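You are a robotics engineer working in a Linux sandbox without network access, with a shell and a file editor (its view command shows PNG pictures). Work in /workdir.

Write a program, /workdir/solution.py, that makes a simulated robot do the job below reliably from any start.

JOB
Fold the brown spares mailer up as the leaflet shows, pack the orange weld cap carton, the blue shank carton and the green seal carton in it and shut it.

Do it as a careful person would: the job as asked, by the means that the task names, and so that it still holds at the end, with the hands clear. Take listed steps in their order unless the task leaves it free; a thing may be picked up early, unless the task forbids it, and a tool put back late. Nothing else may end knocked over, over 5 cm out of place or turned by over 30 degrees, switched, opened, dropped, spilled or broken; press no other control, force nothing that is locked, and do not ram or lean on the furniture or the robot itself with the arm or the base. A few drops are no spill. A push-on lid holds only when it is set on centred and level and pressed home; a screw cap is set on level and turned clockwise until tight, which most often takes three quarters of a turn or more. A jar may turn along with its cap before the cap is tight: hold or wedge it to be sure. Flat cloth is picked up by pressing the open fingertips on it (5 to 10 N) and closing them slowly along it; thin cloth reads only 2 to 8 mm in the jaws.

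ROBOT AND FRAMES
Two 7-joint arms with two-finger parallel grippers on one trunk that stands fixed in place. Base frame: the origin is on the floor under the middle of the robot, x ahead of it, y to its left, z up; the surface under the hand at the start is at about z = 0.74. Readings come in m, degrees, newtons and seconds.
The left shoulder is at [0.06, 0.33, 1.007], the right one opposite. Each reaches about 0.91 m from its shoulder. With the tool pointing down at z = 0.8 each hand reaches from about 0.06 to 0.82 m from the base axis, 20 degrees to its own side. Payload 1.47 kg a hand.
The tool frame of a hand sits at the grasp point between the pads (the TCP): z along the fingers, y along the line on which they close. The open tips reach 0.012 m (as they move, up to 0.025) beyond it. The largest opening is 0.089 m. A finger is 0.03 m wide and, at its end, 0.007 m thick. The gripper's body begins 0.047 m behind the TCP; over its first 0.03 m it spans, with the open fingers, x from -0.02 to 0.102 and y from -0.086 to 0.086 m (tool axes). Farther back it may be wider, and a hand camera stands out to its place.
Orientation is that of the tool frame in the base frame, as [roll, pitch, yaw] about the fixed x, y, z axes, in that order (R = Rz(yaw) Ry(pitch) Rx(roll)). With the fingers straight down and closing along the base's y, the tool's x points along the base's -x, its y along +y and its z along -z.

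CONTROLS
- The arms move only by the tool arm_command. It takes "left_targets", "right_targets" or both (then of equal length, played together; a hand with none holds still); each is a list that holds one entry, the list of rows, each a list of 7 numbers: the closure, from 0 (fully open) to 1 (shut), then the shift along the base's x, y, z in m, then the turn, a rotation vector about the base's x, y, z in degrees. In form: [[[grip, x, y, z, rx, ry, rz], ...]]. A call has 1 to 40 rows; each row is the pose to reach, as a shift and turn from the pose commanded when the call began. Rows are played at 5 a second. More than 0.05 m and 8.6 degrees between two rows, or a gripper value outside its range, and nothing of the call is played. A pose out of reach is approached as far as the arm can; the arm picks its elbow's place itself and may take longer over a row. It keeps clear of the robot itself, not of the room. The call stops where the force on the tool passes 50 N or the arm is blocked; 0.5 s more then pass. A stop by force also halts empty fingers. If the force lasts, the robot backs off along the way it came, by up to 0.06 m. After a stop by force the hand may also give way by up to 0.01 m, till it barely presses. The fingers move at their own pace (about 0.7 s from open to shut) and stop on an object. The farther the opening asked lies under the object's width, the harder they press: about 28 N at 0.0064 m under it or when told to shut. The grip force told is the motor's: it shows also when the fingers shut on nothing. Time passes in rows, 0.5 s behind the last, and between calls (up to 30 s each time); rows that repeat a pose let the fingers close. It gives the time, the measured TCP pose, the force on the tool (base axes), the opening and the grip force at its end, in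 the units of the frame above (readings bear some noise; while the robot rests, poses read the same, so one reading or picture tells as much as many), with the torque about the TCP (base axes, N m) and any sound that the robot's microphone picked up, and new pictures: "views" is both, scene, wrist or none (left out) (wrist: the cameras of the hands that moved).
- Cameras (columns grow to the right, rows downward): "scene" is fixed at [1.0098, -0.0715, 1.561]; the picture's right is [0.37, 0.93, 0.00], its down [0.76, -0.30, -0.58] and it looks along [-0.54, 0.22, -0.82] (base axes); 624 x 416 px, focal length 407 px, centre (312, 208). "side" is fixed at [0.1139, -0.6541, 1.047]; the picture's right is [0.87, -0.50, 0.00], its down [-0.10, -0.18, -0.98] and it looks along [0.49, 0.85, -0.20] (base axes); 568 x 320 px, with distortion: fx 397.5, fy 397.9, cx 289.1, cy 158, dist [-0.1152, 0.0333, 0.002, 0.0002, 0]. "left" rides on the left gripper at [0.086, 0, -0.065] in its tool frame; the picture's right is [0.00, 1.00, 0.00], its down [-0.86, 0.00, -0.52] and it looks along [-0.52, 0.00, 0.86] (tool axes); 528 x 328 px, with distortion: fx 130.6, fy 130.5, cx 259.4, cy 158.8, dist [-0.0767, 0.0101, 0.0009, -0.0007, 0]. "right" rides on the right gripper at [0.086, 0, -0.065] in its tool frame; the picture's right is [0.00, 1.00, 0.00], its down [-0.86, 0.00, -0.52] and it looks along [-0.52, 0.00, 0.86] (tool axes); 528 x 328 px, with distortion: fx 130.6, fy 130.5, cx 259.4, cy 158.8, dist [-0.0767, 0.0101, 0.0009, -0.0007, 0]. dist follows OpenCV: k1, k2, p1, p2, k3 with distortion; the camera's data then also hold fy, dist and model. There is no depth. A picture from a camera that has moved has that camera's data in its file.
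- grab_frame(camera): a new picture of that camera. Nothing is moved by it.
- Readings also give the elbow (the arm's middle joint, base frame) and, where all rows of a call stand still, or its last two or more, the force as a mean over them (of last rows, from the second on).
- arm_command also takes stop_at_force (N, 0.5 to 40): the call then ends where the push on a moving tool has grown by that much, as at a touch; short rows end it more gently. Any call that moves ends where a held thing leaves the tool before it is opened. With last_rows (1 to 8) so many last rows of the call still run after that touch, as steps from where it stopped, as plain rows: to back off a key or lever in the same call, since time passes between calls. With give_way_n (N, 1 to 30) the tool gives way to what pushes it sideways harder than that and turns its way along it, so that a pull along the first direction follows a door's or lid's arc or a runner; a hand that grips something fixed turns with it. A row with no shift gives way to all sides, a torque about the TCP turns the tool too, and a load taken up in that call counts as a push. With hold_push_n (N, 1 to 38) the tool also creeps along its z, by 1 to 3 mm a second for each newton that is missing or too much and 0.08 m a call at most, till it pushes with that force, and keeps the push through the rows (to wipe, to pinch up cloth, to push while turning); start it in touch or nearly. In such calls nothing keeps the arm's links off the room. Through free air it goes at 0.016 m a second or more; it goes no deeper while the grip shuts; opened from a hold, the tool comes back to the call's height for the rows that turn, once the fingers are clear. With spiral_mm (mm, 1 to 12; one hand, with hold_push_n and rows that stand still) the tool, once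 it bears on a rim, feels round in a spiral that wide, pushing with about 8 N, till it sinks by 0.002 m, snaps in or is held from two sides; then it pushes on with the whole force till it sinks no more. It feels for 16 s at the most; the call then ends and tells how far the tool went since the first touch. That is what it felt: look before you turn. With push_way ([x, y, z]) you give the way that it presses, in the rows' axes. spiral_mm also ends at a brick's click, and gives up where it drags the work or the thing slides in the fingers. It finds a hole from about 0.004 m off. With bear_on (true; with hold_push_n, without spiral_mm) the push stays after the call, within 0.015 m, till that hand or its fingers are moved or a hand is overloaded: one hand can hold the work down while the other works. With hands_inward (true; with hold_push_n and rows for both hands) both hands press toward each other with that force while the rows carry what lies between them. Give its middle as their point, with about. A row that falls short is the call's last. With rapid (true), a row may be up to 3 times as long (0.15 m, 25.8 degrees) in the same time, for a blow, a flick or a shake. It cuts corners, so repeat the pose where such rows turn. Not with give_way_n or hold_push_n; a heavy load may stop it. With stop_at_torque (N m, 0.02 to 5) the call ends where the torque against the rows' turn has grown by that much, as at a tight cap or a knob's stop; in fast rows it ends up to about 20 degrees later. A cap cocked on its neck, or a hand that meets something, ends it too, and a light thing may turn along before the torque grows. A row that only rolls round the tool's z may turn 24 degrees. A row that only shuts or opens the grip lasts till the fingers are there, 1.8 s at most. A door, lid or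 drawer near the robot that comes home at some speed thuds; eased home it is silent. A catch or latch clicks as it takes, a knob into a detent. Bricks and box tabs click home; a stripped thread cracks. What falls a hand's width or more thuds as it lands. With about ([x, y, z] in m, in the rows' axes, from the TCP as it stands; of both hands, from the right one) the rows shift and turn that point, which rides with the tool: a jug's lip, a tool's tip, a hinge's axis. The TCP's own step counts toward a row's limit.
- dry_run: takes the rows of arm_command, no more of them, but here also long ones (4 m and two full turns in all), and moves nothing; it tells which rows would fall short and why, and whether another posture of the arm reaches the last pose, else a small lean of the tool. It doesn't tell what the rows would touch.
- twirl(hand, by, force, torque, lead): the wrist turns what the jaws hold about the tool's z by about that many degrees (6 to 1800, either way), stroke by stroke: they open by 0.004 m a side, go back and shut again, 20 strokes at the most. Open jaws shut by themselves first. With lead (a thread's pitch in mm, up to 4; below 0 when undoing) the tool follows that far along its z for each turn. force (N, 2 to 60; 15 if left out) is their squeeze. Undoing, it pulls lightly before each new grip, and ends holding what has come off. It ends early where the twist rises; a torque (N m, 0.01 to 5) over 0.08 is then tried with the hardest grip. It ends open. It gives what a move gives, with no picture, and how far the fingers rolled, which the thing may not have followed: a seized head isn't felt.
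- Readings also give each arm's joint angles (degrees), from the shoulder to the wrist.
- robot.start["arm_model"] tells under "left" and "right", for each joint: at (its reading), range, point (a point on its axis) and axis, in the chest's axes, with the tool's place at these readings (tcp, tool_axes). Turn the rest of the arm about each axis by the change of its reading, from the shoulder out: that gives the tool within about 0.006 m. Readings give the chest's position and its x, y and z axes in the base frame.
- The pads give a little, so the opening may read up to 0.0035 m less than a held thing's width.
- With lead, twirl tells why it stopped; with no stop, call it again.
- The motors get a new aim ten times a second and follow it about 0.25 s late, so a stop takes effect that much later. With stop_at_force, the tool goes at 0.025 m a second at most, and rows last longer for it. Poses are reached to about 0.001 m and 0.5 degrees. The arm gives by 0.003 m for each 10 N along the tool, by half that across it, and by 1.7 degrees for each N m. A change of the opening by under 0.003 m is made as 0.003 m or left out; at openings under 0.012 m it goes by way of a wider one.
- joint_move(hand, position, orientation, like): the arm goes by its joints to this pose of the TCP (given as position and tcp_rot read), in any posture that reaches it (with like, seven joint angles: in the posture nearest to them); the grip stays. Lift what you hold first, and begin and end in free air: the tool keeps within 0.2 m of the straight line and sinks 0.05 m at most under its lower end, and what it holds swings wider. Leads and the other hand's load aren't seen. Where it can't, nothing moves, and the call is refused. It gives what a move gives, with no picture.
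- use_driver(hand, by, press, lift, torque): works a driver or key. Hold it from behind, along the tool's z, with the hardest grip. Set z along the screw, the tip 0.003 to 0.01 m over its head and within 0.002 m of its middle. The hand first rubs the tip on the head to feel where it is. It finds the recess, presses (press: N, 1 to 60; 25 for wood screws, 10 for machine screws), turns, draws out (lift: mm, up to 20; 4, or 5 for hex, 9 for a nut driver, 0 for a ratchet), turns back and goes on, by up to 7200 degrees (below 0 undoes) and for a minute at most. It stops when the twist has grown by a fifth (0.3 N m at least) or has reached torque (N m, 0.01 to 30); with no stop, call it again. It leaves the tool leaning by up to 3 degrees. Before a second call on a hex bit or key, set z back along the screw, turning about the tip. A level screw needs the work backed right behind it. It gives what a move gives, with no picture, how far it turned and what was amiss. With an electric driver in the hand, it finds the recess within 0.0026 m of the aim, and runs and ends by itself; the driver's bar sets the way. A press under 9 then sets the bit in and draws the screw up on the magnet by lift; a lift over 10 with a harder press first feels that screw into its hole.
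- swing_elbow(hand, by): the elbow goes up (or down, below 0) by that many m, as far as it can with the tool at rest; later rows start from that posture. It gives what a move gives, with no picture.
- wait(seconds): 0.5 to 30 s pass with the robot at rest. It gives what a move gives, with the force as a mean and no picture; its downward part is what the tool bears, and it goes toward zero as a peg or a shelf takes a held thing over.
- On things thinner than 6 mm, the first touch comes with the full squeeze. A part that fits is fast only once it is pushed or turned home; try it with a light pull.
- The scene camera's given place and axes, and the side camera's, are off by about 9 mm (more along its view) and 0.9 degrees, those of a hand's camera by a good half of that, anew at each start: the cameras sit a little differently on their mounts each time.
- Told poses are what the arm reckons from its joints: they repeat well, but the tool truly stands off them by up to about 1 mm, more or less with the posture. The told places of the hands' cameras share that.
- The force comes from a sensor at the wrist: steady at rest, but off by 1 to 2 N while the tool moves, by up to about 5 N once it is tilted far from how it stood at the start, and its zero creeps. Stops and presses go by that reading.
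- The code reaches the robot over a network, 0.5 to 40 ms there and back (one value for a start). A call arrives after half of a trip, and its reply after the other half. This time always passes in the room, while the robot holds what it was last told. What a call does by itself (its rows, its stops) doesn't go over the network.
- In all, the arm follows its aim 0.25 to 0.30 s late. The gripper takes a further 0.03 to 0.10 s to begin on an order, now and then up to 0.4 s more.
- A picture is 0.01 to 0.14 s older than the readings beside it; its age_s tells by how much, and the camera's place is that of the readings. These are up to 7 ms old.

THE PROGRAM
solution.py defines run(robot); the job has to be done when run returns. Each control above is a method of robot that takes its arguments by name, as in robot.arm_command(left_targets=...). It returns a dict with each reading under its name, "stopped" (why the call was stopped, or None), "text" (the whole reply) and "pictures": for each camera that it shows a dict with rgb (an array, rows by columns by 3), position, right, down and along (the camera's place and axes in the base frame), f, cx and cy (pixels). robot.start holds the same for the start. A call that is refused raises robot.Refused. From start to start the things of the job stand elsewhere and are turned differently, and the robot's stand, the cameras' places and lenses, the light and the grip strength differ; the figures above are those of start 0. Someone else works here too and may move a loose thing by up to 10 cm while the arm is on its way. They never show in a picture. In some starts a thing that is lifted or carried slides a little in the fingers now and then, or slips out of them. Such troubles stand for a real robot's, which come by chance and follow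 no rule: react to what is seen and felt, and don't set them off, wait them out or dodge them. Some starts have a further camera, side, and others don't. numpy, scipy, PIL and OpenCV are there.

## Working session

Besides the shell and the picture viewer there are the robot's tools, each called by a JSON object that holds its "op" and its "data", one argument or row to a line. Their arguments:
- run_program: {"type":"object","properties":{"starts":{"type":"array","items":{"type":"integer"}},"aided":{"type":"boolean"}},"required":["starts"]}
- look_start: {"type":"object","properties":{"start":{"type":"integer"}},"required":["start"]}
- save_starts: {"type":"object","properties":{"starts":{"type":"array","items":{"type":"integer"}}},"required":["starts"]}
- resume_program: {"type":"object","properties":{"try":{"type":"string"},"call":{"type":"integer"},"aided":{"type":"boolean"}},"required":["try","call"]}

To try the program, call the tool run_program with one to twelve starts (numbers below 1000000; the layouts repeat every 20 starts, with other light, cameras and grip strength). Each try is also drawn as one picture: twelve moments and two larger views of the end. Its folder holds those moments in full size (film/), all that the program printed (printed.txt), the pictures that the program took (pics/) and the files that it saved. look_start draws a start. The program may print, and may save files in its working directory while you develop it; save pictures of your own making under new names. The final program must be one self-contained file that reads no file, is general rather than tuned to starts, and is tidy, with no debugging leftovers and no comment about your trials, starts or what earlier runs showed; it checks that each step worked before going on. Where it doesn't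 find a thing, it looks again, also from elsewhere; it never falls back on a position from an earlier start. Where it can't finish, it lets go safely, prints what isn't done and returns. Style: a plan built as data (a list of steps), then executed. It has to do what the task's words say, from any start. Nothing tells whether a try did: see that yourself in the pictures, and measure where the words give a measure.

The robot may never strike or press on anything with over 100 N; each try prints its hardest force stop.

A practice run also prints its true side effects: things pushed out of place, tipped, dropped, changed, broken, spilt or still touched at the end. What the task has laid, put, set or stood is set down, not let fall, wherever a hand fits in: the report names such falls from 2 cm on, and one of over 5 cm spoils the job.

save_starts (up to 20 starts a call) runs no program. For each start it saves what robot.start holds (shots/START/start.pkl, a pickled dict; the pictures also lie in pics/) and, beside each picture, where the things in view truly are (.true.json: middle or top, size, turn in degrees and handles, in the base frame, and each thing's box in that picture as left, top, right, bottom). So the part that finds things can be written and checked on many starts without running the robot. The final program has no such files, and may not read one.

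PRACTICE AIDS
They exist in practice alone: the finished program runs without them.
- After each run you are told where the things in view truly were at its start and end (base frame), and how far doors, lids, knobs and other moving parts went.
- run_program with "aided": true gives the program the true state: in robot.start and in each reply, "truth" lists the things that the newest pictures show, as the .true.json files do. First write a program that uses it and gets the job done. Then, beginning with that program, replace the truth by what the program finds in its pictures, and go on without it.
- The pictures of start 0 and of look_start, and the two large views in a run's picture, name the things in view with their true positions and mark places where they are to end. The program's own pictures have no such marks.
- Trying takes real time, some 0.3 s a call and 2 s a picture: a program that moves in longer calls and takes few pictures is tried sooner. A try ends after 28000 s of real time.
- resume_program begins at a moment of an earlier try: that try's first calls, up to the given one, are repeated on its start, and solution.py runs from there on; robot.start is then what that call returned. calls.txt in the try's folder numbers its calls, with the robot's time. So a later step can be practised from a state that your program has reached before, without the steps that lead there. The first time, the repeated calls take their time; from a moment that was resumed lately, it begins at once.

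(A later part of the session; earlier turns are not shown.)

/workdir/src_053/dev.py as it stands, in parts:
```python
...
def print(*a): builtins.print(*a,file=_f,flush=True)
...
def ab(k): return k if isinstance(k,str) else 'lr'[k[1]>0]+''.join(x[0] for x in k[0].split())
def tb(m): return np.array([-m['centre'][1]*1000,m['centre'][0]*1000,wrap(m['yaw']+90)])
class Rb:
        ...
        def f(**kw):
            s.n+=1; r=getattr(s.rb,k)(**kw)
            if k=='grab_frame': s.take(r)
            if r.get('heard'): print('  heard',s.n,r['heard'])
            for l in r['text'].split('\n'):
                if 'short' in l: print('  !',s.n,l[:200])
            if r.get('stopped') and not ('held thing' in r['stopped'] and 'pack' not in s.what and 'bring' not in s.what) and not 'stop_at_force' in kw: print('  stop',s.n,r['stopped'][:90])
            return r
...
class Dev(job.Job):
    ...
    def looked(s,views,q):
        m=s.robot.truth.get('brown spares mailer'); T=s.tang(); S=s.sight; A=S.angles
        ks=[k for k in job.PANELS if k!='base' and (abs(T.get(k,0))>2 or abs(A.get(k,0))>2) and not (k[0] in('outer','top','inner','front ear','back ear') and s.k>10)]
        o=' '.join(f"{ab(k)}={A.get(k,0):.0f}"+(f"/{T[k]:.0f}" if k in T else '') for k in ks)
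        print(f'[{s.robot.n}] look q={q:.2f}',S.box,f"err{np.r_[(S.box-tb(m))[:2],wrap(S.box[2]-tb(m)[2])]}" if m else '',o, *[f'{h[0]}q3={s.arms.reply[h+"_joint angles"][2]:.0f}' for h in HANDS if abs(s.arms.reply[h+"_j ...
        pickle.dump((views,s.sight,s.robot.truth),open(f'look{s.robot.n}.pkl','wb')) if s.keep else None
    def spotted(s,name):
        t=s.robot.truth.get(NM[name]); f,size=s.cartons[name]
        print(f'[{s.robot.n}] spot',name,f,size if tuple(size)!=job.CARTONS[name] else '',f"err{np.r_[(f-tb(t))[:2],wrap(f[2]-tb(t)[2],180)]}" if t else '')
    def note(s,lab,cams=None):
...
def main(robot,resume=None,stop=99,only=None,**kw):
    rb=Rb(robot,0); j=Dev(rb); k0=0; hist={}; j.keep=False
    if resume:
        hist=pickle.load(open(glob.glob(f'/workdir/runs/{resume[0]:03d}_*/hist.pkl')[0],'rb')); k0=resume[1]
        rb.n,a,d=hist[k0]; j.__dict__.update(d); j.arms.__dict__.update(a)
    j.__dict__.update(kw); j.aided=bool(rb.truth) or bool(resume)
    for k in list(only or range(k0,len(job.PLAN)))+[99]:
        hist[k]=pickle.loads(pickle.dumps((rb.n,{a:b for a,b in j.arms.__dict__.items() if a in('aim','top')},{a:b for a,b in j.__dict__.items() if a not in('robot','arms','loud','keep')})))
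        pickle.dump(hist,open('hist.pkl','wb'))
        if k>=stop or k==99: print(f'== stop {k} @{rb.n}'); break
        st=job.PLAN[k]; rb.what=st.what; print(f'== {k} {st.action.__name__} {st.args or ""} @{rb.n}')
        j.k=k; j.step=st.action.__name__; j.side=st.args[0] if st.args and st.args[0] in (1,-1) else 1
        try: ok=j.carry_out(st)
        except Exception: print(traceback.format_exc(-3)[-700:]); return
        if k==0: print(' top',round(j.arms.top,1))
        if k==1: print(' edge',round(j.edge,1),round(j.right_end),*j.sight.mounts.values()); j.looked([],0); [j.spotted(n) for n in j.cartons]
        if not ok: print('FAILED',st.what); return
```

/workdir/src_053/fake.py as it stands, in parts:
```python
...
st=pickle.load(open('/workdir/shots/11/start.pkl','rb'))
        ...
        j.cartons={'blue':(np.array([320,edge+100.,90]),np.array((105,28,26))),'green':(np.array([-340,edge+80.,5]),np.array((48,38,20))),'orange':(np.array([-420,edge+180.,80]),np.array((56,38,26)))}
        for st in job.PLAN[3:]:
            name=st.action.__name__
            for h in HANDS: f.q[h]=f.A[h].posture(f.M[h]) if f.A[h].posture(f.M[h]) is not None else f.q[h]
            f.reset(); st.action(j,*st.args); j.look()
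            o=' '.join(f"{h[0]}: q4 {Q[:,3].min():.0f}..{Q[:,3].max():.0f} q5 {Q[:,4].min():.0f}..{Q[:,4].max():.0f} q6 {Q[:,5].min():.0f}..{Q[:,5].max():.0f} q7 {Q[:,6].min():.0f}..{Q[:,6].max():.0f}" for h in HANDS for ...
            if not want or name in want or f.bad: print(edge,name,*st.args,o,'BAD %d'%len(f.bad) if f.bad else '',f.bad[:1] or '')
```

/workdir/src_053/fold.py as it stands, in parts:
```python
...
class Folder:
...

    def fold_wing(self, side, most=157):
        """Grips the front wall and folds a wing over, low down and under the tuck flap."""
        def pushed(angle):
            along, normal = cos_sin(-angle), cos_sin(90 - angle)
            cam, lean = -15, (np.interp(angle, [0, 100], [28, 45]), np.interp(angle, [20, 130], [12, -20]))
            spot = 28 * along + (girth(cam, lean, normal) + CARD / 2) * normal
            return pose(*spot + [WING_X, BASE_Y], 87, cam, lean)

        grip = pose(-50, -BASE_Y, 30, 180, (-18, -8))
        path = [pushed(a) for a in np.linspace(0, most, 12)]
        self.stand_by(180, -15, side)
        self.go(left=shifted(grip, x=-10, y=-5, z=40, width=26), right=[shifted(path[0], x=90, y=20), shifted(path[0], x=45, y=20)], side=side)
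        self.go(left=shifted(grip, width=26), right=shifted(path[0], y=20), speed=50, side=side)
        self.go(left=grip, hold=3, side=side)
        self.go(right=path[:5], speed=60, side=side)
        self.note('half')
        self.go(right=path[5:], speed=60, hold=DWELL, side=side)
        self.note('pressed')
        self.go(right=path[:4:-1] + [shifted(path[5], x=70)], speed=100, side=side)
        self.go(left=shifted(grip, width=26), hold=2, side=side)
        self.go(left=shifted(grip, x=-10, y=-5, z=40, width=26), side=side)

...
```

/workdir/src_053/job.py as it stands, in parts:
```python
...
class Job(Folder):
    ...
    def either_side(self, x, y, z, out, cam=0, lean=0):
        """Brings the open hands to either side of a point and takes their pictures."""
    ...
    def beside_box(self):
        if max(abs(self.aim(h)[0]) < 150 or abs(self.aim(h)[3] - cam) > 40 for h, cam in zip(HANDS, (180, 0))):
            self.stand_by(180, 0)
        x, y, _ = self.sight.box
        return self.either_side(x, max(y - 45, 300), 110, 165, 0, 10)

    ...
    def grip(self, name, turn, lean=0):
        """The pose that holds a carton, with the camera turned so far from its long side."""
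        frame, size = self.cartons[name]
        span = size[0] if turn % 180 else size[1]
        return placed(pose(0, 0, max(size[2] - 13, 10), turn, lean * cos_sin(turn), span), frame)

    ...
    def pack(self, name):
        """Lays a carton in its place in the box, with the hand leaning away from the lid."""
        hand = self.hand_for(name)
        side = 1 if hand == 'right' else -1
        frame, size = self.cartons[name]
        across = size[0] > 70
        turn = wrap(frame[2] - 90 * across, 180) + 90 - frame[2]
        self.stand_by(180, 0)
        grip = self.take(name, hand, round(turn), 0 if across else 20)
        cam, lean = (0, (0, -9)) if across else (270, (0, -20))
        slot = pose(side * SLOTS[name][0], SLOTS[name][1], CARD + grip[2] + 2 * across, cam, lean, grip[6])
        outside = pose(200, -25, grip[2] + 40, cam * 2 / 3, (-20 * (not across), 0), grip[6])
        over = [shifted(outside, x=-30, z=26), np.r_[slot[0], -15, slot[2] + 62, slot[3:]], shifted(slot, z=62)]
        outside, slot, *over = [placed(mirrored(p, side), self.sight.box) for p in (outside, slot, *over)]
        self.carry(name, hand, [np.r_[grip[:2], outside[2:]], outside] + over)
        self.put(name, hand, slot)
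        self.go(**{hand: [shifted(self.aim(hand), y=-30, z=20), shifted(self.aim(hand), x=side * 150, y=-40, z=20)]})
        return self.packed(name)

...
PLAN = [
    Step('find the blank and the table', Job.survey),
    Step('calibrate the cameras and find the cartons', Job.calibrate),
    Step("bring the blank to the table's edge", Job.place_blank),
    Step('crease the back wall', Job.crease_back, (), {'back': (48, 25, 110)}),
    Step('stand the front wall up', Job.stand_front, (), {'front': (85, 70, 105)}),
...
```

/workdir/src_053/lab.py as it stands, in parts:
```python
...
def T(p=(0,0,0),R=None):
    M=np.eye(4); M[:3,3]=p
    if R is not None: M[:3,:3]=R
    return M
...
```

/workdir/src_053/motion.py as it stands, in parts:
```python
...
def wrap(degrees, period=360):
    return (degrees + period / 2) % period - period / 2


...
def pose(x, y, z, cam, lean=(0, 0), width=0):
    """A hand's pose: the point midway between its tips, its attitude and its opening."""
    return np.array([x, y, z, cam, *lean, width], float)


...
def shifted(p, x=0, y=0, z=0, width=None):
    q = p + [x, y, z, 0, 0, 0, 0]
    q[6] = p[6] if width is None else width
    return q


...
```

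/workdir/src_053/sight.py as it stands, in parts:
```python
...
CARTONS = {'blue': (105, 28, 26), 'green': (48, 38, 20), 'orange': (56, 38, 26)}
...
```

View /workdir/v/m.png

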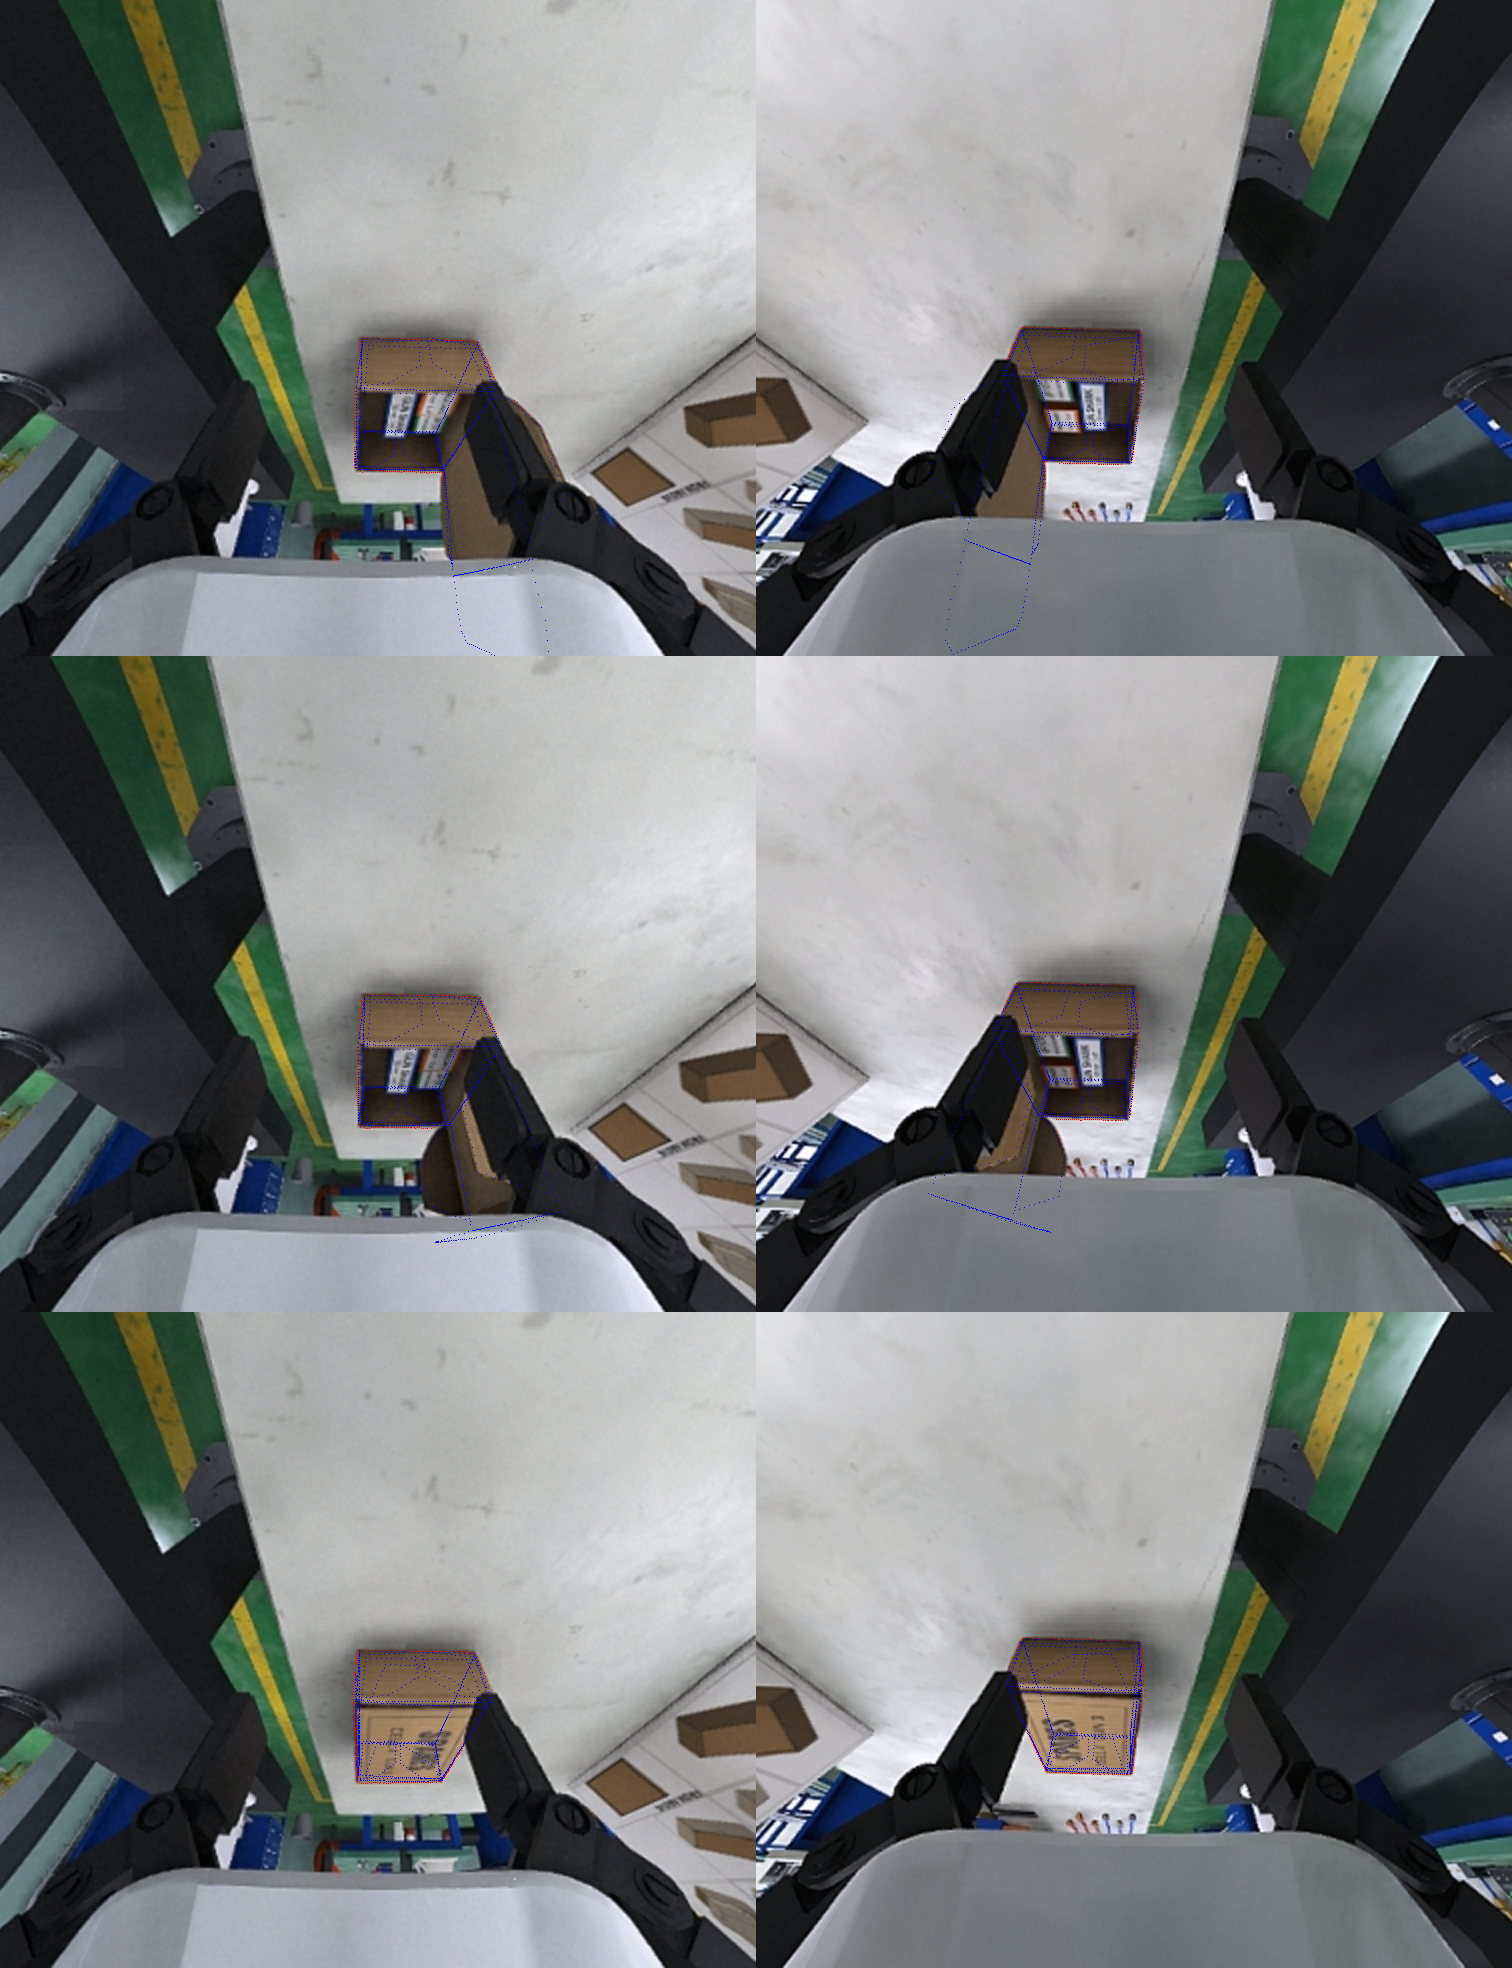

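```bash
cd /workdir/src; python3 - <<'E'
s=open('job.py').read()
s=s.replace("""        return self.either_side(x, max(y - 45, 300), 110, 165, 0, 10)""","""        tall = self.sight.angles.get('tuck', 0) > 40 > self.sight.angles.get('lid', 0)
        return self.either_side(x, max(y, 300), 230 if tall else 110, 170, 0, 10)""")
s=s.replace("""        outside = pose(200, -25, grip[2] + 40, cam * 2 / 3, (-20 * (not across), 0), grip[6])
        over = [shifted(outside, x=-30, z=26), np.r_""","""        outside = pose(220, -40, grip[2] + 40, cam * 2 / 3, (-20 * (not across), 0), grip[6])
        over = [np.r_[160, -40, slot[2] + 62, slot[3:]], np.r_""")
open('job.py','w').write(s)
s=open('fold.py').read()
s=s.replace("most=157","most=163")
open('fold.py','w').write(s)
s=open('dev.py').read()
a=s.index("        ks=[k for"); b=s.index("        o=' '.join(f\"{ab(k)}={A")
s=s[:a]+"""        want=job.PLAN[s.k].creases or {}
        ks=[k for k in job.PANELS if k!='base' and (k in want and k[0] not in ('top',) or abs(T.get(k,A.get(k,0))-A.get(k,0))>7 and not (k[0] in('outer','top','inner','front ear','back ear') and s.k>8) or k in('front','back') and s.k in(8,10))]
"""+s[b:]
s=s.replace("""print(f'[{s.robot.n}] look q={q:.2f}',S.box,f"err{np.r_[(S.box-tb(m))[:2],wrap(S.box[2]-tb(m)[2])]}" if m else '',o,""","""e=np.r_[(S.box-tb(m))[:2],wrap(S.box[2]-tb(m)[2])] if m else np.zeros(3)
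        print(f'[{s.robot.n}] q={q:.2f}',np.int32(np.round(S.box)),f"err{e}" if np.abs(e).max()>1.6 else '',o,""")
s=s.replace("""        print(f'[{s.robot.n}] spot',name,f,size if tuple(size)!=job.CARTONS[name] else '',f"err{np.r_[(f-tb(t))[:2],wrap(f[2]-tb(t)[2],180)]}" if t else '')""",
"""        e=np.r_[(f-tb(t))[:2],wrap(f[2]-tb(t)[2],180)] if t else np.zeros(3)
        if s.k==1 or np.abs(e).max()>3 or tuple(size)!=job.CARTONS[name]: print(f'[{s.robot.n}]',name,np.int32(np.round(f)),size if tuple(size)!=job.CARTONS[name] else '',f"err{e}" if np.abs(e).max()>3 else '')""")
s=s.replace("""print(f'== {k} {st.action.__name__} {st.args or ""} @{rb.n}')""","""print(f'=={k} {st.action.__name__[:10]} @{rb.n}')""")
s=s.replace("""round(j.right_end),*j.sight.mounts.values())""","""round(j.right_end))""")
open('dev.py','w').write(s)
s=open('fake.py').read()
s=s.replace("for st in job.PLAN","for sp in job.PLAN").replace("name=st.action","name=sp.action").replace("st.action(j,*st.args)","sp.action(j,*sp.args)").replace("name,*st.args","name,*sp.args")
open('fake.py','w').write(s)
E
cat > ../L <<'E'
#!/bin/bash
# L [count] [grep -v pattern]
for d in $(ls -d /workdir/runs/* | tail -${1:-1}); do echo; echo "#### $(basename $d)"; sed 's/  */ /g; s/\[ /[/g; s/ \]/]/g; s/ $//' $d/log.txt | grep -Ev "${2:-XXXX}" | awk '{ if ($0 ~ /^==/ || length($0)>70) printf "\n%s", $0; else printf " %s", $0 }'; done; echo
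E
time python3 fake.py pack; cd ..; ./D "keep=True"
```

```text
187 pack blue l: q4 150..151 q5 -0..15 q6 40..46 q7 97..100 r: q4 131..177 q5 -16..15 q6 26..56 q7 2..153  
187 pack green l: q4 132..175 q5 -45..15 q6 18..60 q7 -170..100 r: q4 147..149 q5 -0..15 q6 39..46 q7 103..106  
187 pack orange l: q4 141..169 q5 -52..25 q6 15..52 q7 -163..100 r: q4 147..149 q5 -0..15 q6 39..46 q7 103..106  
387 pack blue l: q4 133..134 q5 0..14 q6 42..47 q7 94..98 r: q4 118..144 q5 -12..14 q6 29..47 q7 1..142  
387 pack green l: q4 119..154 q5 -37..14 q6 17..64 q7 -172..98 r: q4 131..133 q5 -0..14 q6 42..47 q7 99..103  
387 pack orange l: q4 107..154 q5 -41..23 q6 16..59 q7 -167..98 r: q4 131..133 q5 -0..14 q6 42..47 q7 99..103  
real	0m4.765s
user	0m4.806s
sys	0m0.083s
```

{"op": "run_program", "data": {
  "starts": [0,1,3,4,7,13],
  "aided": true
}}

```text
start 0: the program ran to its end; ended at 102 s after 68 calls; force stops 0; side effects: none; picture: runs/054_start0/film.png
truly, at the start (base frame, m): brown spares mailer middle [0.462, 0.14, 0.741], turned -65.0 degrees; orange weld cap carton middle [0.619, 0.367, 0.753], turned -116.0 degrees; brown spares mailer inside top [0.466, 0.142, 0.743], turned -65.0 degrees; blue shank carton middle [0.59, -0.204, 0.753], turned 149.0 degrees; green seal carton middle [0.472, 0.367, 0.75], turned -35.0 degrees; brown spares mailer left inner wall middle [0.389, 0.3, 0.741], turned to 0.0 degrees (shut 90.0, open 0.0); brown spares mailer left wall top middle [0.401, 0.275, 0.741], turned to 0.0 degrees (shut 90.0, open 0.0); brown spares mailer left back ear middle [0.486, 0.276, 0.741], turned to 0.0 degrees (shut 90.0, open 0.0); brown spares mailer left outer wall middle [0.413, 0.248, 0.741], turned to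 -0.0 degrees (shut 90.0, open 0.0); brown spares mailer right front ear middle [0.439, 0.004, 0.741], turned to -0.0 degrees (shut 90.0, open 0.0); brown spares mailer left lid wing middle [0.565, 0.297, 0.741], turned to 0.0 degrees (shut 90.0, open 0.0); brown spares mailer left front ear middle [0.344, 0.211, 0.741], turned to -0.0 degrees (shut 90.0, open 0.0); brown spares mailer right wall top middle [0.524, 0.006, 0.741], turned to 0.0 degrees (shut 90.0, open 0.0); brown spares mailer right inner wall middle [0.536, -0.02, 0.741], turned to 0.0 degrees (shut 90.0, open 0.0); brown spares mailer right outer wall middle [0.512, 0.032, 0.741], turned to -0.0 degrees (shut 90.0, open 0.0); brown spares mailer front wall middle [0.39, 0.107, 0.741], turned to 0.0 degrees (shut 90.0, open 0.0)
truly, at the end (base frame, m): brown spares mailer middle [0.463, 0.14, 0.742], turned -65.0 degrees; orange weld cap carton middle [0.619, 0.367, 0.753], turned -116.0 degrees; brown spares mailer inside top [0.466, 0.142, 0.743], turned -65.0 degrees; blue shank carton middle [0.541, -0.281, 0.753], turned -180.0 degrees; green seal carton middle [0.467, 0.44, 0.75], turned 0.0 degrees; brown spares mailer right wall top middle [0.524, 0.006, 0.742], turned to -0.0 degrees (shut 90.0, open 0.0); brown spares mailer right inner wall middle [0.536, -0.02, 0.742], turned to -0.0 degrees (shut 90.0, open 0.0); brown spares mailer right outer wall middle [0.512, 0.032, 0.742], turned to 0.0 degrees (shut 90.0, open 0.0); brown spares mailer left back ear middle [0.486, 0.276, 0.742], turned to 0.0 degrees (shut 90.0, open 0.0); brown spares mailer right front ear middle [0.439, 0.005, 0.742], turned to 0.0 degrees (shut 90.0, open 0.0); brown spares mailer left lid wing middle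 [0.565, 0.298, 0.742], turned to 0.0 degrees (shut 90.0, open 0.0); brown spares mailer right back ear middle [0.581, 0.07, 0.742], turned to 0.0 degrees (shut 90.0, open 0.0); brown spares mailer left wall top middle [0.401, 0.275, 0.742], turned to -0.0 degrees (shut 90.0, open 0.0); brown spares mailer left inner wall middle [0.389, 0.3, 0.742], turned to -0.0 degrees (shut 90.0, open 0.0); brown spares mailer left outer wall middle [0.413, 0.248, 0.742], turned to 0.0 degrees (shut 90.0, open 0.0); brown spares mailer back wall middle [0.535, 0.173, 0.741], turned to -0.0 degrees (shut 90.0, open 0.0)
truly, parts that move: brown spares mailer left inner wall turns from 90 (shut) to 0 (open) degrees: 0 at the start, 0 to 0 on the way, -0 at the end; brown spares mailer left wall top turns from 90 (shut) to 0 (open) degrees: 0 at the start, 0 to 0 on the way, -0 at the end; brown spares mailer left back ear turns from 90 (shut) to 0 (open) degrees: 0 at the start, 0 to 0 on the way, 0 at the end; brown spares mailer left outer wall turns from 90 (shut) to 0 (open) degrees: -0 at the start, -0 to -0 on the way, 0 at the end; brown spares mailer right front ear turns from 90 (shut) to 0 (open) degrees: -0 at the start, -0 to -0 on the way, 0 at the end; brown spares mailer left lid wing turns from 90 (shut) to 0 (open) degrees: 0 at the start, 0 to 0 on the way, 0 at the end; brown spares mailer left front ear turns from 90 (shut) to 0 (open) degrees: -0 at the start, -0 to -0 on the way, 0 at the end; brown spares mailer right wall top turns from 90 (shut) to 0 (open) degrees: 0 at the start, 0 to 0 on the way, -0 at the end

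start 1: the program ran to its end; ended at 67 s after 33 calls; force stops 0; side effects: none; picture: runs/054_start1/film.png
truly, at the start (base frame, m): brown spares mailer middle [0.683, 0.064, 0.741], turned 57.0 degrees; orange weld cap carton middle [0.723, 0.292, 0.753], turned -73.0 degrees; brown spares mailer inside top [0.679, 0.066, 0.743], turned 57.0 degrees; blue shank carton middle [0.488, -0.12, 0.753], turned 30.0 degrees; green seal carton middle [0.585, 0.33, 0.75], turned 127.0 degrees; brown spares mailer left inner wall middle [0.588, -0.085, 0.741], turned to 0.0 degrees (shut 90.0, open 0.0); brown spares mailer tuck flap middle [0.488, 0.189, 0.741], turned to -0.0 degrees (shut 90.0, open 0.0); brown spares mailer left wall top middle [0.603, -0.061, 0.741], turned to 0.0 degrees (shut 90.0, open 0.0); brown spares mailer left back ear middle [0.556, 0.01, 0.741], turned to 0.0 degrees (shut 90.0, open 0.0); brown spares mailer left outer wall middle [0.619, -0.037, 0.741], turned to -0.0 degrees (shut 90.0, open 0.0); brown spares mailer right lid wing middle [0.603, 0.234, 0.741], turned to 0.0 degrees (shut 90.0, open 0.0); brown spares mailer left lid wing middle [0.495, 0.065, 0.741], turned to 0.0 degrees (shut 90.0, open 0.0); brown spares mailer lid middle [0.55, 0.149, 0.741], turned to -0.0 degrees (shut 90.0, open 0.0); brown spares mailer left front ear middle [0.688, -0.074, 0.741], turned to -0.0 degrees (shut 90.0, open 0.0); brown spares mailer back wall middle [0.616, 0.107, 0.741], turned to -0.0 degrees (shut 90.0, open 0.0); brown spares mailer right back ear middle [0.678, 0.201, 0.741], turned to 0.0 degrees (shut 90.0, open 0.0)
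truly, at the end (base frame, m): brown spares mailer middle [0.683, 0.064, 0.741], turned 57.0 degrees; orange weld cap carton middle [0.723, 0.292, 0.753], turned -73.0 degrees; brown spares mailer inside top [0.679, 0.066, 0.743], turned 57.0 degrees; blue shank carton middle [0.488, -0.12, 0.753], turned 30.0 degrees; green seal carton middle [0.585, 0.33, 0.75], turned 127.0 degrees; brown spares mailer left outer wall middle [0.619, -0.037, 0.741], turned to -0.0 degrees (shut 90.0, open 0.0); brown spares mailer back wall middle [0.616, 0.107, 0.741], turned to -0.0 degrees (shut 90.0, open 0.0); brown spares mailer left back ear middle [0.556, 0.01, 0.741], turned to 0.0 degrees (shut 90.0, open 0.0); brown spares mailer left wall top middle [0.603, -0.061, 0.741], turned to 0.0 degrees (shut 90.0, open 0.0); brown spares mailer front wall middle [0.75, 0.021, 0.741], turned to 0.0 degrees (shut 90.0, open 0.0); brown spares mailer left front ear middle [0.688, -0.074, 0.741], turned to -0.0 degrees (shut 90.0, open 0.0); brown spares mailer left inner wall middle [0.588, -0.085, 0.741], turned to 0.0 degrees (shut 90.0, open 0.0); brown spares mailer lid middle [0.55, 0.149, 0.741], turned to -0.0 degrees (shut 90.0, open 0.0); brown spares mailer left lid wing middle [0.495, 0.065, 0.741], turned to 0.0 degrees (shut 90.0, open 0.0); brown spares mailer right outer wall middle [0.747, 0.164, 0.741], turned to -0.0 degrees (shut 90.0, open 0.0); brown spares mailer right back ear middle [0.678, 0.201, 0.741], turned to 0.0 degrees (shut 90.0, open 0.0)
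truly, parts that move: brown spares mailer left inner wall turns from 90 (shut) to 0 (open) degrees: 0 at the start, 0 to 0 on the way, 0 at the end; brown spares mailer tuck flap turns from 90 (shut) to 0 (open) degrees: -0 at the start, -0 to -0 on the way, -0 at the end; brown spares mailer left wall top turns from 90 (shut) to 0 (open) degrees: 0 at the start, 0 to 0 on the way, 0 at the end; brown spares mailer left back ear turns from 90 (shut) to 0 (open) degrees: 0 at the start, 0 to 0 on the way, 0 at the end; brown spares mailer left outer wall turns from 90 (shut) to 0 (open) degrees: -0 at the start, -0 to -0 on the way, -0 at the end; brown spares mailer right lid wing turns from 90 (shut) to 0 (open) degrees: 0 at the start, 0 to 0 on the way, 0 at the end; brown spares mailer left lid wing turns from 90 (shut) to 0 (open) degrees: 0 at the start, 0 to 0 on the way, 0 at the end; brown spares mailer lid turns from 90 (shut) to 0 (open) degrees: -0 at the start, -0 to -0 on the way, -0 at the end

start 3: the program ran to its end; ended at 591 s after 277 calls; force stops 0; side effects: none; picture: runs/054_start3/film.png
truly, at the start (base frame, m): brown spares mailer middle [0.472, -0.154, 0.741], turned 86.0 degrees; orange weld cap carton middle [0.332, 0.345, 0.753], turned 154.0 degrees; brown spares mailer inside top [0.468, -0.154, 0.743], turned 86.0 degrees; blue shank carton middle [0.346, -0.324, 0.753], turned -52.0 degrees; green seal carton middle [0.347, 0.097, 0.75], turned -91.0 degrees; brown spares mailer right inner wall middle [0.486, 0.022, 0.741], turned to 0.0 degrees (shut 90.0, open 0.0); brown spares mailer right wall top middle [0.484, -0.007, 0.741], turned to 0.0 degrees (shut 90.0, open 0.0); brown spares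 mailer right outer wall middle [0.482, -0.035, 0.741], turned to -0.0 degrees (shut 90.0, open 0.0); brown spares mailer right back ear middle [0.403, -0.035, 0.741], turned to 0.0 degrees (shut 90.0, open 0.0); brown spares mailer left back ear middle [0.386, -0.261, 0.741], turned to 0.0 degrees (shut 90.0, open 0.0); brown spares mailer back wall middle [0.393, -0.148, 0.741], turned to -0.0 degrees (shut 90.0, open 0.0); brown spares mailer left outer wall middle [0.463, -0.273, 0.741], turned to -0.0 degrees (shut 90.0, open 0.0); brown spares mailer left wall top middle [0.461, -0.301, 0.741], turned to 0.0 degrees (shut 90.0, open 0.0); brown spares mailer left lid wing middle [0.306, -0.242, 0.741], turned to 0.0 degrees (shut 90.0, open 0.0); brown spares mailer right front ear middle [0.559, -0.047, 0.741], turned to -0.0 degrees (shut 90.0, open 0.0); brown spares mailer lid middle [0.315, -0.142, 0.741], turned to -0.0 degrees (shut 90.0, open 0.0)
truly, at the end (base frame, m): brown spares mailer middle [0.384, 0.05, 0.741], turned -93.0 degrees; orange weld cap carton middle [0.332, 0.345, 0.753], turned 154.0 degrees; brown spares mailer inside top [0.388, 0.049, 0.743], turned -93.0 degrees; blue shank carton middle [0.341, -0.432, 0.753], turned 2.0 degrees; green seal carton middle [0.467, 0.341, 0.75], turned -180.0 degrees; brown spares mailer left inner wall middle [0.391, 0.165, 0.796], turned to 45.8 degrees (shut 90.0, open 0.0); brown spares mailer right lid wing middle [0.441, -0.054, 0.846], turned to 0.0 degrees (shut 90.0, open 0.0); brown spares mailer left wall top middle [0.392, 0.183, 0.776], turned to 53.7 degrees (shut 90.0, open 0.0); brown spares mailer left lid wing middle [0.452, 0.146, 0.846], turned to 0.2 degrees (shut 90.0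, open 0.0); brown spares mailer right inner wall middle [0.375, -0.126, 0.743], turned to 0.1 degrees (shut 90.0, open 0.0); brown spares mailer left outer wall middle [0.39, 0.163, 0.757], turned to 36.8 degrees (shut 90.0, open 0.0); brown spares mailer right wall top middle [0.377, -0.098, 0.743], turned to 0.2 degrees (shut 90.0, open 0.0); brown spares mailer right back ear middle [0.412, -0.045, 0.767], turned to 83.2 degrees (shut 90.0, open 0.0); brown spares mailer left front ear middle [0.358, 0.143, 0.767], turned to 85.1 degrees (shut 90.0, open 0.0); brown spares mailer left back ear middle [0.422, 0.141, 0.767], turned to 82.3 degrees (shut 90.0, open 0.0); brown spares mailer right front ear middle [0.348, -0.04, 0.767], turned to 86.7 degrees (shut 90.0, open 0.0)
truly, parts that move: brown spares mailer right inner wall turns from 90 (shut) to 0 (open) degrees: 0 at the start, 0 to 0.9 on the way, 0.1 at the end; brown spares mailer right wall top turns from 90 (shut) to 0 (open) degrees: 0 at the start, -0.1 to 6.3 on the way, 0.2 at the end; brown spares mailer right outer wall turns from 90 (shut) to 0 (open) degrees: -0 at the start, -7.2 to 1.1 on the way, 1 at the end; brown spares mailer right back ear turns from 90 (shut) to 0 (open) degrees: 0 at the start, -27.9 to 142.2 on the way, 83.2 at the end; brown spares mailer left back ear turns from 90 (shut) to 0 (open) degrees: 0 at the start, -27.9 to 140.8 on the way, 82.3 at the end; brown spares mailer back wall turns from 90 (shut) to 0 (open) degrees: -0 at the start, -0 to 148.3 on the way, 89.9 at the end; brown spares mailer left outer wall turns from 90 (shut) to 0 (open) degrees: -0 at the start, -0 to 90.5 on the way, 36.8 at the end; brown spares mailer left wall top turns from 90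 (shut) to 0 (open) degrees: 0 at the start, -0.2 to 98.9 on the way, 53.7 at the end

start 4: the program ran to its end; ended at 846 s after 384 calls; force stops 0; side effects: none; picture: runs/054_start4/film.png
truly, at the start (base frame, m): brown spares mailer middle [0.456, 0.075, 0.741], turned 136.0 degrees; orange weld cap carton middle [0.544, 0.428, 0.753], turned 152.0 degrees; brown spares mailer inside top [0.453, 0.072, 0.743], turned 136.0 degrees; blue shank carton middle [0.385, -0.25, 0.753], turned -87.0 degrees; green seal carton middle [0.381, 0.364, 0.75], turned 30.0 degrees; brown spares mailer left back ear middle [0.483, -0.06, 0.741], turned to 0.0 degrees (shut 90.0, open 0.0); brown spares mailer back wall middle [0.401, 0.018, 0.741], turned to -0.0 degrees (shut 90.0, open 0.0); brown spares mailer left outer wall middle [0.541, -0.008, 0.741], turned to -0.0 degrees (shut 90.0, open 0.0); brown spares mailer left wall top middle [0.562, -0.029, 0.741], turned to 0.0 degrees (shut 90.0, open 0.0); brown spares mailer left lid wing middle [0.417, -0.109, 0.741], turned to 0.0 degrees (shut 90.0, open 0.0); brown spares mailer lid middle [0.346, -0.038, 0.741], turned to -0.0 degrees (shut 90.0, open 0.0); blue hose coupler middle [0.41, 0.61, 0.748], turned 0.0 degrees; brown spares mailer left inner wall middle [0.582, -0.048, 0.741], turned to 0.0 degrees (shut 90.0, open 0.0); red hose coupler middle [0.48, 0.61, 0.748], turned 0.0 degrees; brown spares mailer left front ear middle [0.592, 0.051, 0.741], turned to -0.0 degrees (shut 90.0, open 0.0); brown spares mailer front wall middle [0.512, 0.132, 0.741], turned to 0.0 degrees (shut 90.0, open 0.0)
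truly, at the end (base frame, m): brown spares mailer middle [0.453, 0.068, 0.741], turned -101.0 degrees; orange weld cap carton middle [0.484, 0.097, 0.756], turned -102.0 degrees; brown spares mailer inside top [0.457, 0.068, 0.743], turned -101.0 degrees; blue shank carton middle [0.439, 0.071, 0.756], turned 79.0 degrees; green seal carton middle [0.468, 0.03, 0.753], turned -101.0 degrees; brown spares mailer right wall top middle [0.436, -0.02, 0.792], turned to 93.2 degrees (shut 90.0, open 0.0); brown spares mailer left wall top middle [0.47, 0.157, 0.793], turned to 86.7 degrees (shut 90.0, open 0.0); brown spares mailer left front ear middle [0.439, 0.163, 0.766], turned to 89.5 degrees (shut 90.0, open 0.0); brown spares mailer right outer wall middle [0.436, -0.024, 0.767], turned to 89.5 degrees (shut 90.0, open 0.0); brown spares mailer right back ear middle [0.466, -0.026, 0.765], turned to 89.5 degrees (shut 90.0, open 0.0); brown spares mailer left outer wall middle [0.47, 0.16, 0.767], turned to 89.4 degrees (shut 90.0, open 0.0); brown spares mailer right lid wing middle [0.437, -0.013, 0.774], turned to 88.6 degrees (shut 90.0, open 0.0); brown spares mailer left lid wing middle [0.467, 0.149, 0.774], turned to 88.7 degrees (shut 90.0, open 0.0); brown spares mailer right inner wall middle [0.437, -0.017, 0.767], turned to 85.9 degrees (shut 90.0, open 0.0); brown spares mailer left inner wall middle [0.469, 0.153, 0.768], turned to 92.5 degrees (shut 90.0, open 0.0); brown spares mailer right front ear middle [0.406, -0.015, 0.766], turned to 89.5 degrees (shut 90.0, open 0.0)
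truly, parts that move: brown spares mailer left back ear turns from 90 (shut) to 0 (open) degrees: 0 at the start, -27.8 to 140.2 on the way, 89.5 at the end; brown spares mailer back wall turns from 90 (shut) to 0 (open) degrees: -0 at the start, -0 to 148 on the way, 91.4 at the end; brown spares mailer left outer wall turns from 90 (shut) to 0 (open) degrees: -0 at the start, -0 to 90.5 on the way, 89.4 at the end; brown spares mailer left wall top turns from 90 (shut) to 0 (open) degrees: 0 at the start, -0.3 to 89.3 on the way, 86.7 at the end; brown spares mailer left lid wing turns from 90 (shut) to 0 (open) degrees: 0 at the start, -0.4 to 147.8 on the way, 88.7 at the end; brown spares mailer lid turns from 90 (shut) to 0 (open) degrees: -0 at the start, -2.4 to 89.2 on the way, 89.2 at the end; brown spares mailer left inner wall turns from 90 (shut) to 0 (open) degrees: 0 at the start, 0 to 108.3 on the way, 92.5 at the end; brown spares mailer left front ear turns from 90 (shut) to 0 (open) degrees: -0 at the start, -56 to 146.9 on the way, 89.5 at the end

start 7: the program ran to its end; ended at 88 s after 51 calls; force stops 2, the hardest at 50 N; side effects: spares mailer right front ear is still touched; spares mailer right roll is still touched; picture: runs/054_start7/film.png
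truly, at the start (base frame, m): brown spares mailer middle [0.42, -0.09, 0.741], turned -15.0 degrees; orange weld cap carton middle [0.441, 0.254, 0.753], turned -138.0 degrees; brown spares mailer inside top [0.421, -0.086, 0.743], turned -15.0 degrees; blue shank carton middle [0.303, -0.371, 0.753], turned -129.0 degrees; green seal carton middle [0.298, 0.343, 0.75], turned 10.0 degrees; brown spares mailer tuck flap middle [0.482, 0.134, 0.741], turned to -0.0 degrees (shut 90.0, open 0.0); brown spares mailer front wall middle [0.399, -0.166, 0.741], turned to 0.0 degrees (shut 90.0, open 0.0); brown spares mailer lid middle [0.462, 0.062, 0.741], turned to -0.0 degrees (shut 90.0, open 0.0); brown spares mailer left lid wing middle [0.365, 0.09, 0.741], turned to 0.0 degrees (shut 90.0, open 0.0); brown spares mailer right front ear middle [0.508, -0.195, 0.741], turned to -0.0 degrees (shut 90.0, open 0.0); brown spares mailer right outer wall middle [0.534, -0.121, 0.741], turned to -0.0 degrees (shut 90.0, open 0.0); brown spares mailer right wall top middle [0.562, -0.129, 0.741], turned to 0.0 degrees (shut 90.0, open 0.0); brown spares mailer left front ear middle [0.29, -0.135, 0.741], turned to -0.0 degrees (shut 90.0, open 0.0); brown spares mailer back wall middle [0.441, -0.013, 0.741], turned to -0.0 degrees (shut 90.0, open 0.0); brown spares mailer right lid wing middle [0.559, 0.037, 0.741], turned to 0.0 degrees (shut 90.0, open 0.0); brown spares mailer left back ear middle [0.331, 0.016, 0.741], turned to 0.0 degrees (shut 90.0, open 0.0)
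truly, at the end (base frame, m): brown spares mailer middle [0.348, -0.007, 0.742], turned -57.0 degrees; orange weld cap carton middle [0.442, 0.342, 0.753], turned -180.0 degrees; brown spares mailer inside top [0.352, -0.005, 0.743], turned -57.0 degrees; blue shank carton middle [0.303, -0.371, 0.753], turned -129.0 degrees; green seal carton middle [0.298, 0.343, 0.75], turned 10.0 degrees; brown spares mailer right front ear middle [0.345, -0.145, 0.742], turned to -0.2 degrees (shut 90.0, open 0.0); brown spares mailer left back ear middle [0.352, 0.131, 0.742], turned to 0.1 degrees (shut 90.0, open 0.0); brown spares mailer right wall top middle [0.429, -0.131, 0.742], turned to 0.1 degrees (shut 90.0, open 0.0); brown spares mailer right inner wall middle [0.445, -0.155, 0.742], turned to 0.1 degrees (shut 90.0, open 0.0); brown spares mailer left wall top middle [0.268, 0.117, 0.742], turned to 0.0 degrees (shut 90.0, open 0.0); brown spares mailer left inner wall middle [0.252, 0.14, 0.742], turned to 0.0 degrees (shut 90.0, open 0.0); brown spares mailer right outer wall middle [0.413, -0.107, 0.742], turned to -0.1 degrees (shut 90.0, open 0.0); brown spares mailer left outer wall middle [0.283, 0.093, 0.742], turned to 0.0 degrees (shut 90.0, open 0.0); brown spares mailer left lid wing middle [0.426, 0.164, 0.742], turned to 0.1 degrees (shut 90.0, open 0.0); brown spares mailer right back ear middle [0.476, -0.059, 0.742], turned to 0.0 degrees (shut 90.0, open 0.0); brown spares mailer left front ear middle [0.221, 0.045, 0.742], turned to 0.0 degrees (shut 90.0, open 0.0)
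truly, parts that move: brown spares mailer tuck flap turns from 90 (shut) to 0 (open) degrees: -0 at the start, -0 to -0 on the way, 0 at the end; brown spares mailer front wall turns from 90 (shut) to 0 (open) degrees: 0 at the start, 0 to 0 on the way, 0 at the end; brown spares mailer lid turns from 90 (shut) to 0 (open) degrees: -0 at the start, -0 to -0 on the way, 0 at the end; brown spares mailer left lid wing turns from 90 (shut) to 0 (open) degrees: 0 at the start, 0 to 0.1 on the way, 0.1 at the end; brown spares mailer right front ear turns from 90 (shut) to 0 (open) degrees: -0 at the start, -0.2 to -0 on the way, -0.2 at the end; brown spares mailer right outer wall turns from 90 (shut) to 0 (open) degrees: -0 at the start, -0.1 to -0 on the way, -0.1 at the end; brown spares mailer right wall top turns from 90 (shut) to 0 (open) degrees: 0 at the start, 0 to 0.1 on the way, 0.1 at the end; brown spares mailer left front ear turns from 90 (shut) to 0 (open) degrees: -0 at the start, -0 to -0 on the way, 0 at the end

start 13: the program ran to its end; ended at 99 s after 65 calls; force stops 0; side effects: blue shank carton was let fall 3 cm into its place; picture: runs/054_start13/film.png
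truly, at the start (base frame, m): brown spares mailer middle [0.488, 0.122, 0.741], turned 69.0 degrees; orange weld cap carton middle [0.359, 0.365, 0.753], turned 163.0 degrees; brown spares mailer inside top [0.485, 0.124, 0.743], turned 69.0 degrees; blue shank carton middle [0.365, -0.078, 0.753], turned -40.0 degrees; green seal carton middle [0.417, 0.435, 0.75], turned 3.0 degrees; brown spares mailer right inner wall middle [0.551, 0.287, 0.741], turned to 0.0 degrees (shut 90.0, open 0.0); brown spares mailer right back ear middle [0.456, 0.256, 0.741], turned to 0.0 degrees (shut 90.0, open 0.0); brown spares mailer right wall top middle [0.541, 0.261, 0.741], turned to 0.0 degrees (shut 90.0, open 0.0); brown spares mailer left inner wall middle [0.426, -0.042, 0.741], turned to 0.0 degrees (shut 90.0, open 0.0); brown spares mailer left wall top middle [0.436, -0.016, 0.741], turned to 0.0 degrees (shut 90.0, open 0.0); brown spares mailer left outer wall middle [0.446, 0.011, 0.741], turned to -0.0 degrees (shut 90.0, open 0.0); brown spares mailer right lid wing middle [0.376, 0.272, 0.741], turned to 0.0 degrees (shut 90.0, open 0.0); brown spares mailer left back ear middle [0.375, 0.044, 0.741], turned to 0.0 degrees (shut 90.0, open 0.0); brown spares mailer right outer wall middle [0.531, 0.234, 0.741], turned to -0.0 degrees (shut 90.0, open 0.0); brown spares mailer left front ear middle [0.521, -0.011, 0.741], turned to -0.0 degrees (shut 90.0, open 0.0); brown spares mailer left lid wing middle [0.305, 0.085, 0.741], turned to 0.0 degrees (shut 90.0, open 0.0)
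truly, at the end (base frame, m): brown spares mailer middle [0.489, 0.123, 0.742], turned 69.0 degrees; orange weld cap carton middle [0.359, 0.365, 0.753], turned 163.0 degrees; brown spares mailer inside top [0.485, 0.124, 0.743], turned 69.0 degrees; blue shank carton middle [0.367, -0.077, 0.753], turned -43.0 degrees; green seal carton middle [0.417, 0.435, 0.75], turned 3.0 degrees; brown spares mailer left inner wall middle [0.426, -0.042, 0.742], turned to -0.0 degrees (shut 90.0, open 0.0); brown spares mailer left wall top middle [0.436, -0.016, 0.742], turned to -0.0 degrees (shut 90.0, open 0.0); brown spares mailer left outer wall middle [0.446, 0.011, 0.742], turned to 0.0 degrees (shut 90.0, open 0.0); brown spares mailer left back ear middle [0.375, 0.044, 0.742], turned to 0.0 degrees (shut 90.0, open 0.0); brown spares mailer right lid wing middle [0.376, 0.273, 0.742], turned to 0.0 degrees (shut 90.0, open 0.0); brown spares mailer left front ear middle [0.522, -0.011, 0.742], turned to 0.0 degrees (shut 90.0, open 0.0); brown spares mailer right back ear middle [0.456, 0.256, 0.742], turned to 0.0 degrees (shut 90.0, open 0.0); brown spares mailer left lid wing middle [0.305, 0.085, 0.742], turned to 0.0 degrees (shut 90.0, open 0.0); brown spares mailer lid middle [0.341, 0.178, 0.742], turned to 0.0 degrees (shut 90.0, open 0.0); brown spares mailer right wall top middle [0.541, 0.261, 0.742], turned to -0.0 degrees (shut 90.0, open 0.0); brown spares mailer right outer wall middle [0.531, 0.234, 0.742], turned to 0.0 degrees (shut 90.0, open 0.0)
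truly, parts that move: brown spares mailer right inner wall turns from 90 (shut) to 0 (open) degrees: 0 at the start, 0 to 0 on the way, -0 at the end; brown spares mailer right back ear turns from 90 (shut) to 0 (open) degrees: 0 at the start, 0 to 0 on the way, 0 at the end; brown spares mailer right wall top turns from 90 (shut) to 0 (open) degrees: 0 at the start, 0 to 0 on the way, -0 at the end; brown spares mailer left inner wall turns from 90 (shut) to 0 (open) degrees: 0 at the start, 0 to 0 on the way, -0 at the end; brown spares mailer left wall top turns from 90 (shut) to 0 (open) degrees: 0 at the start, 0 to 0 on the way, -0 at the end; brown spares mailer left outer wall turns from 90 (shut) to 0 (open) degrees: -0 at the start, -0 to -0 on the way, 0 at the end; brown spares mailer right lid wing turns from 90 (shut) to 0 (open) degrees: 0 at the start, 0 to 0 on the way, 0 at the end; brown spares mailer left back ear turns from 90 (shut) to 0 (open) degrees: 0 at the start, 0 to 0 on the way, 0 at the end
```

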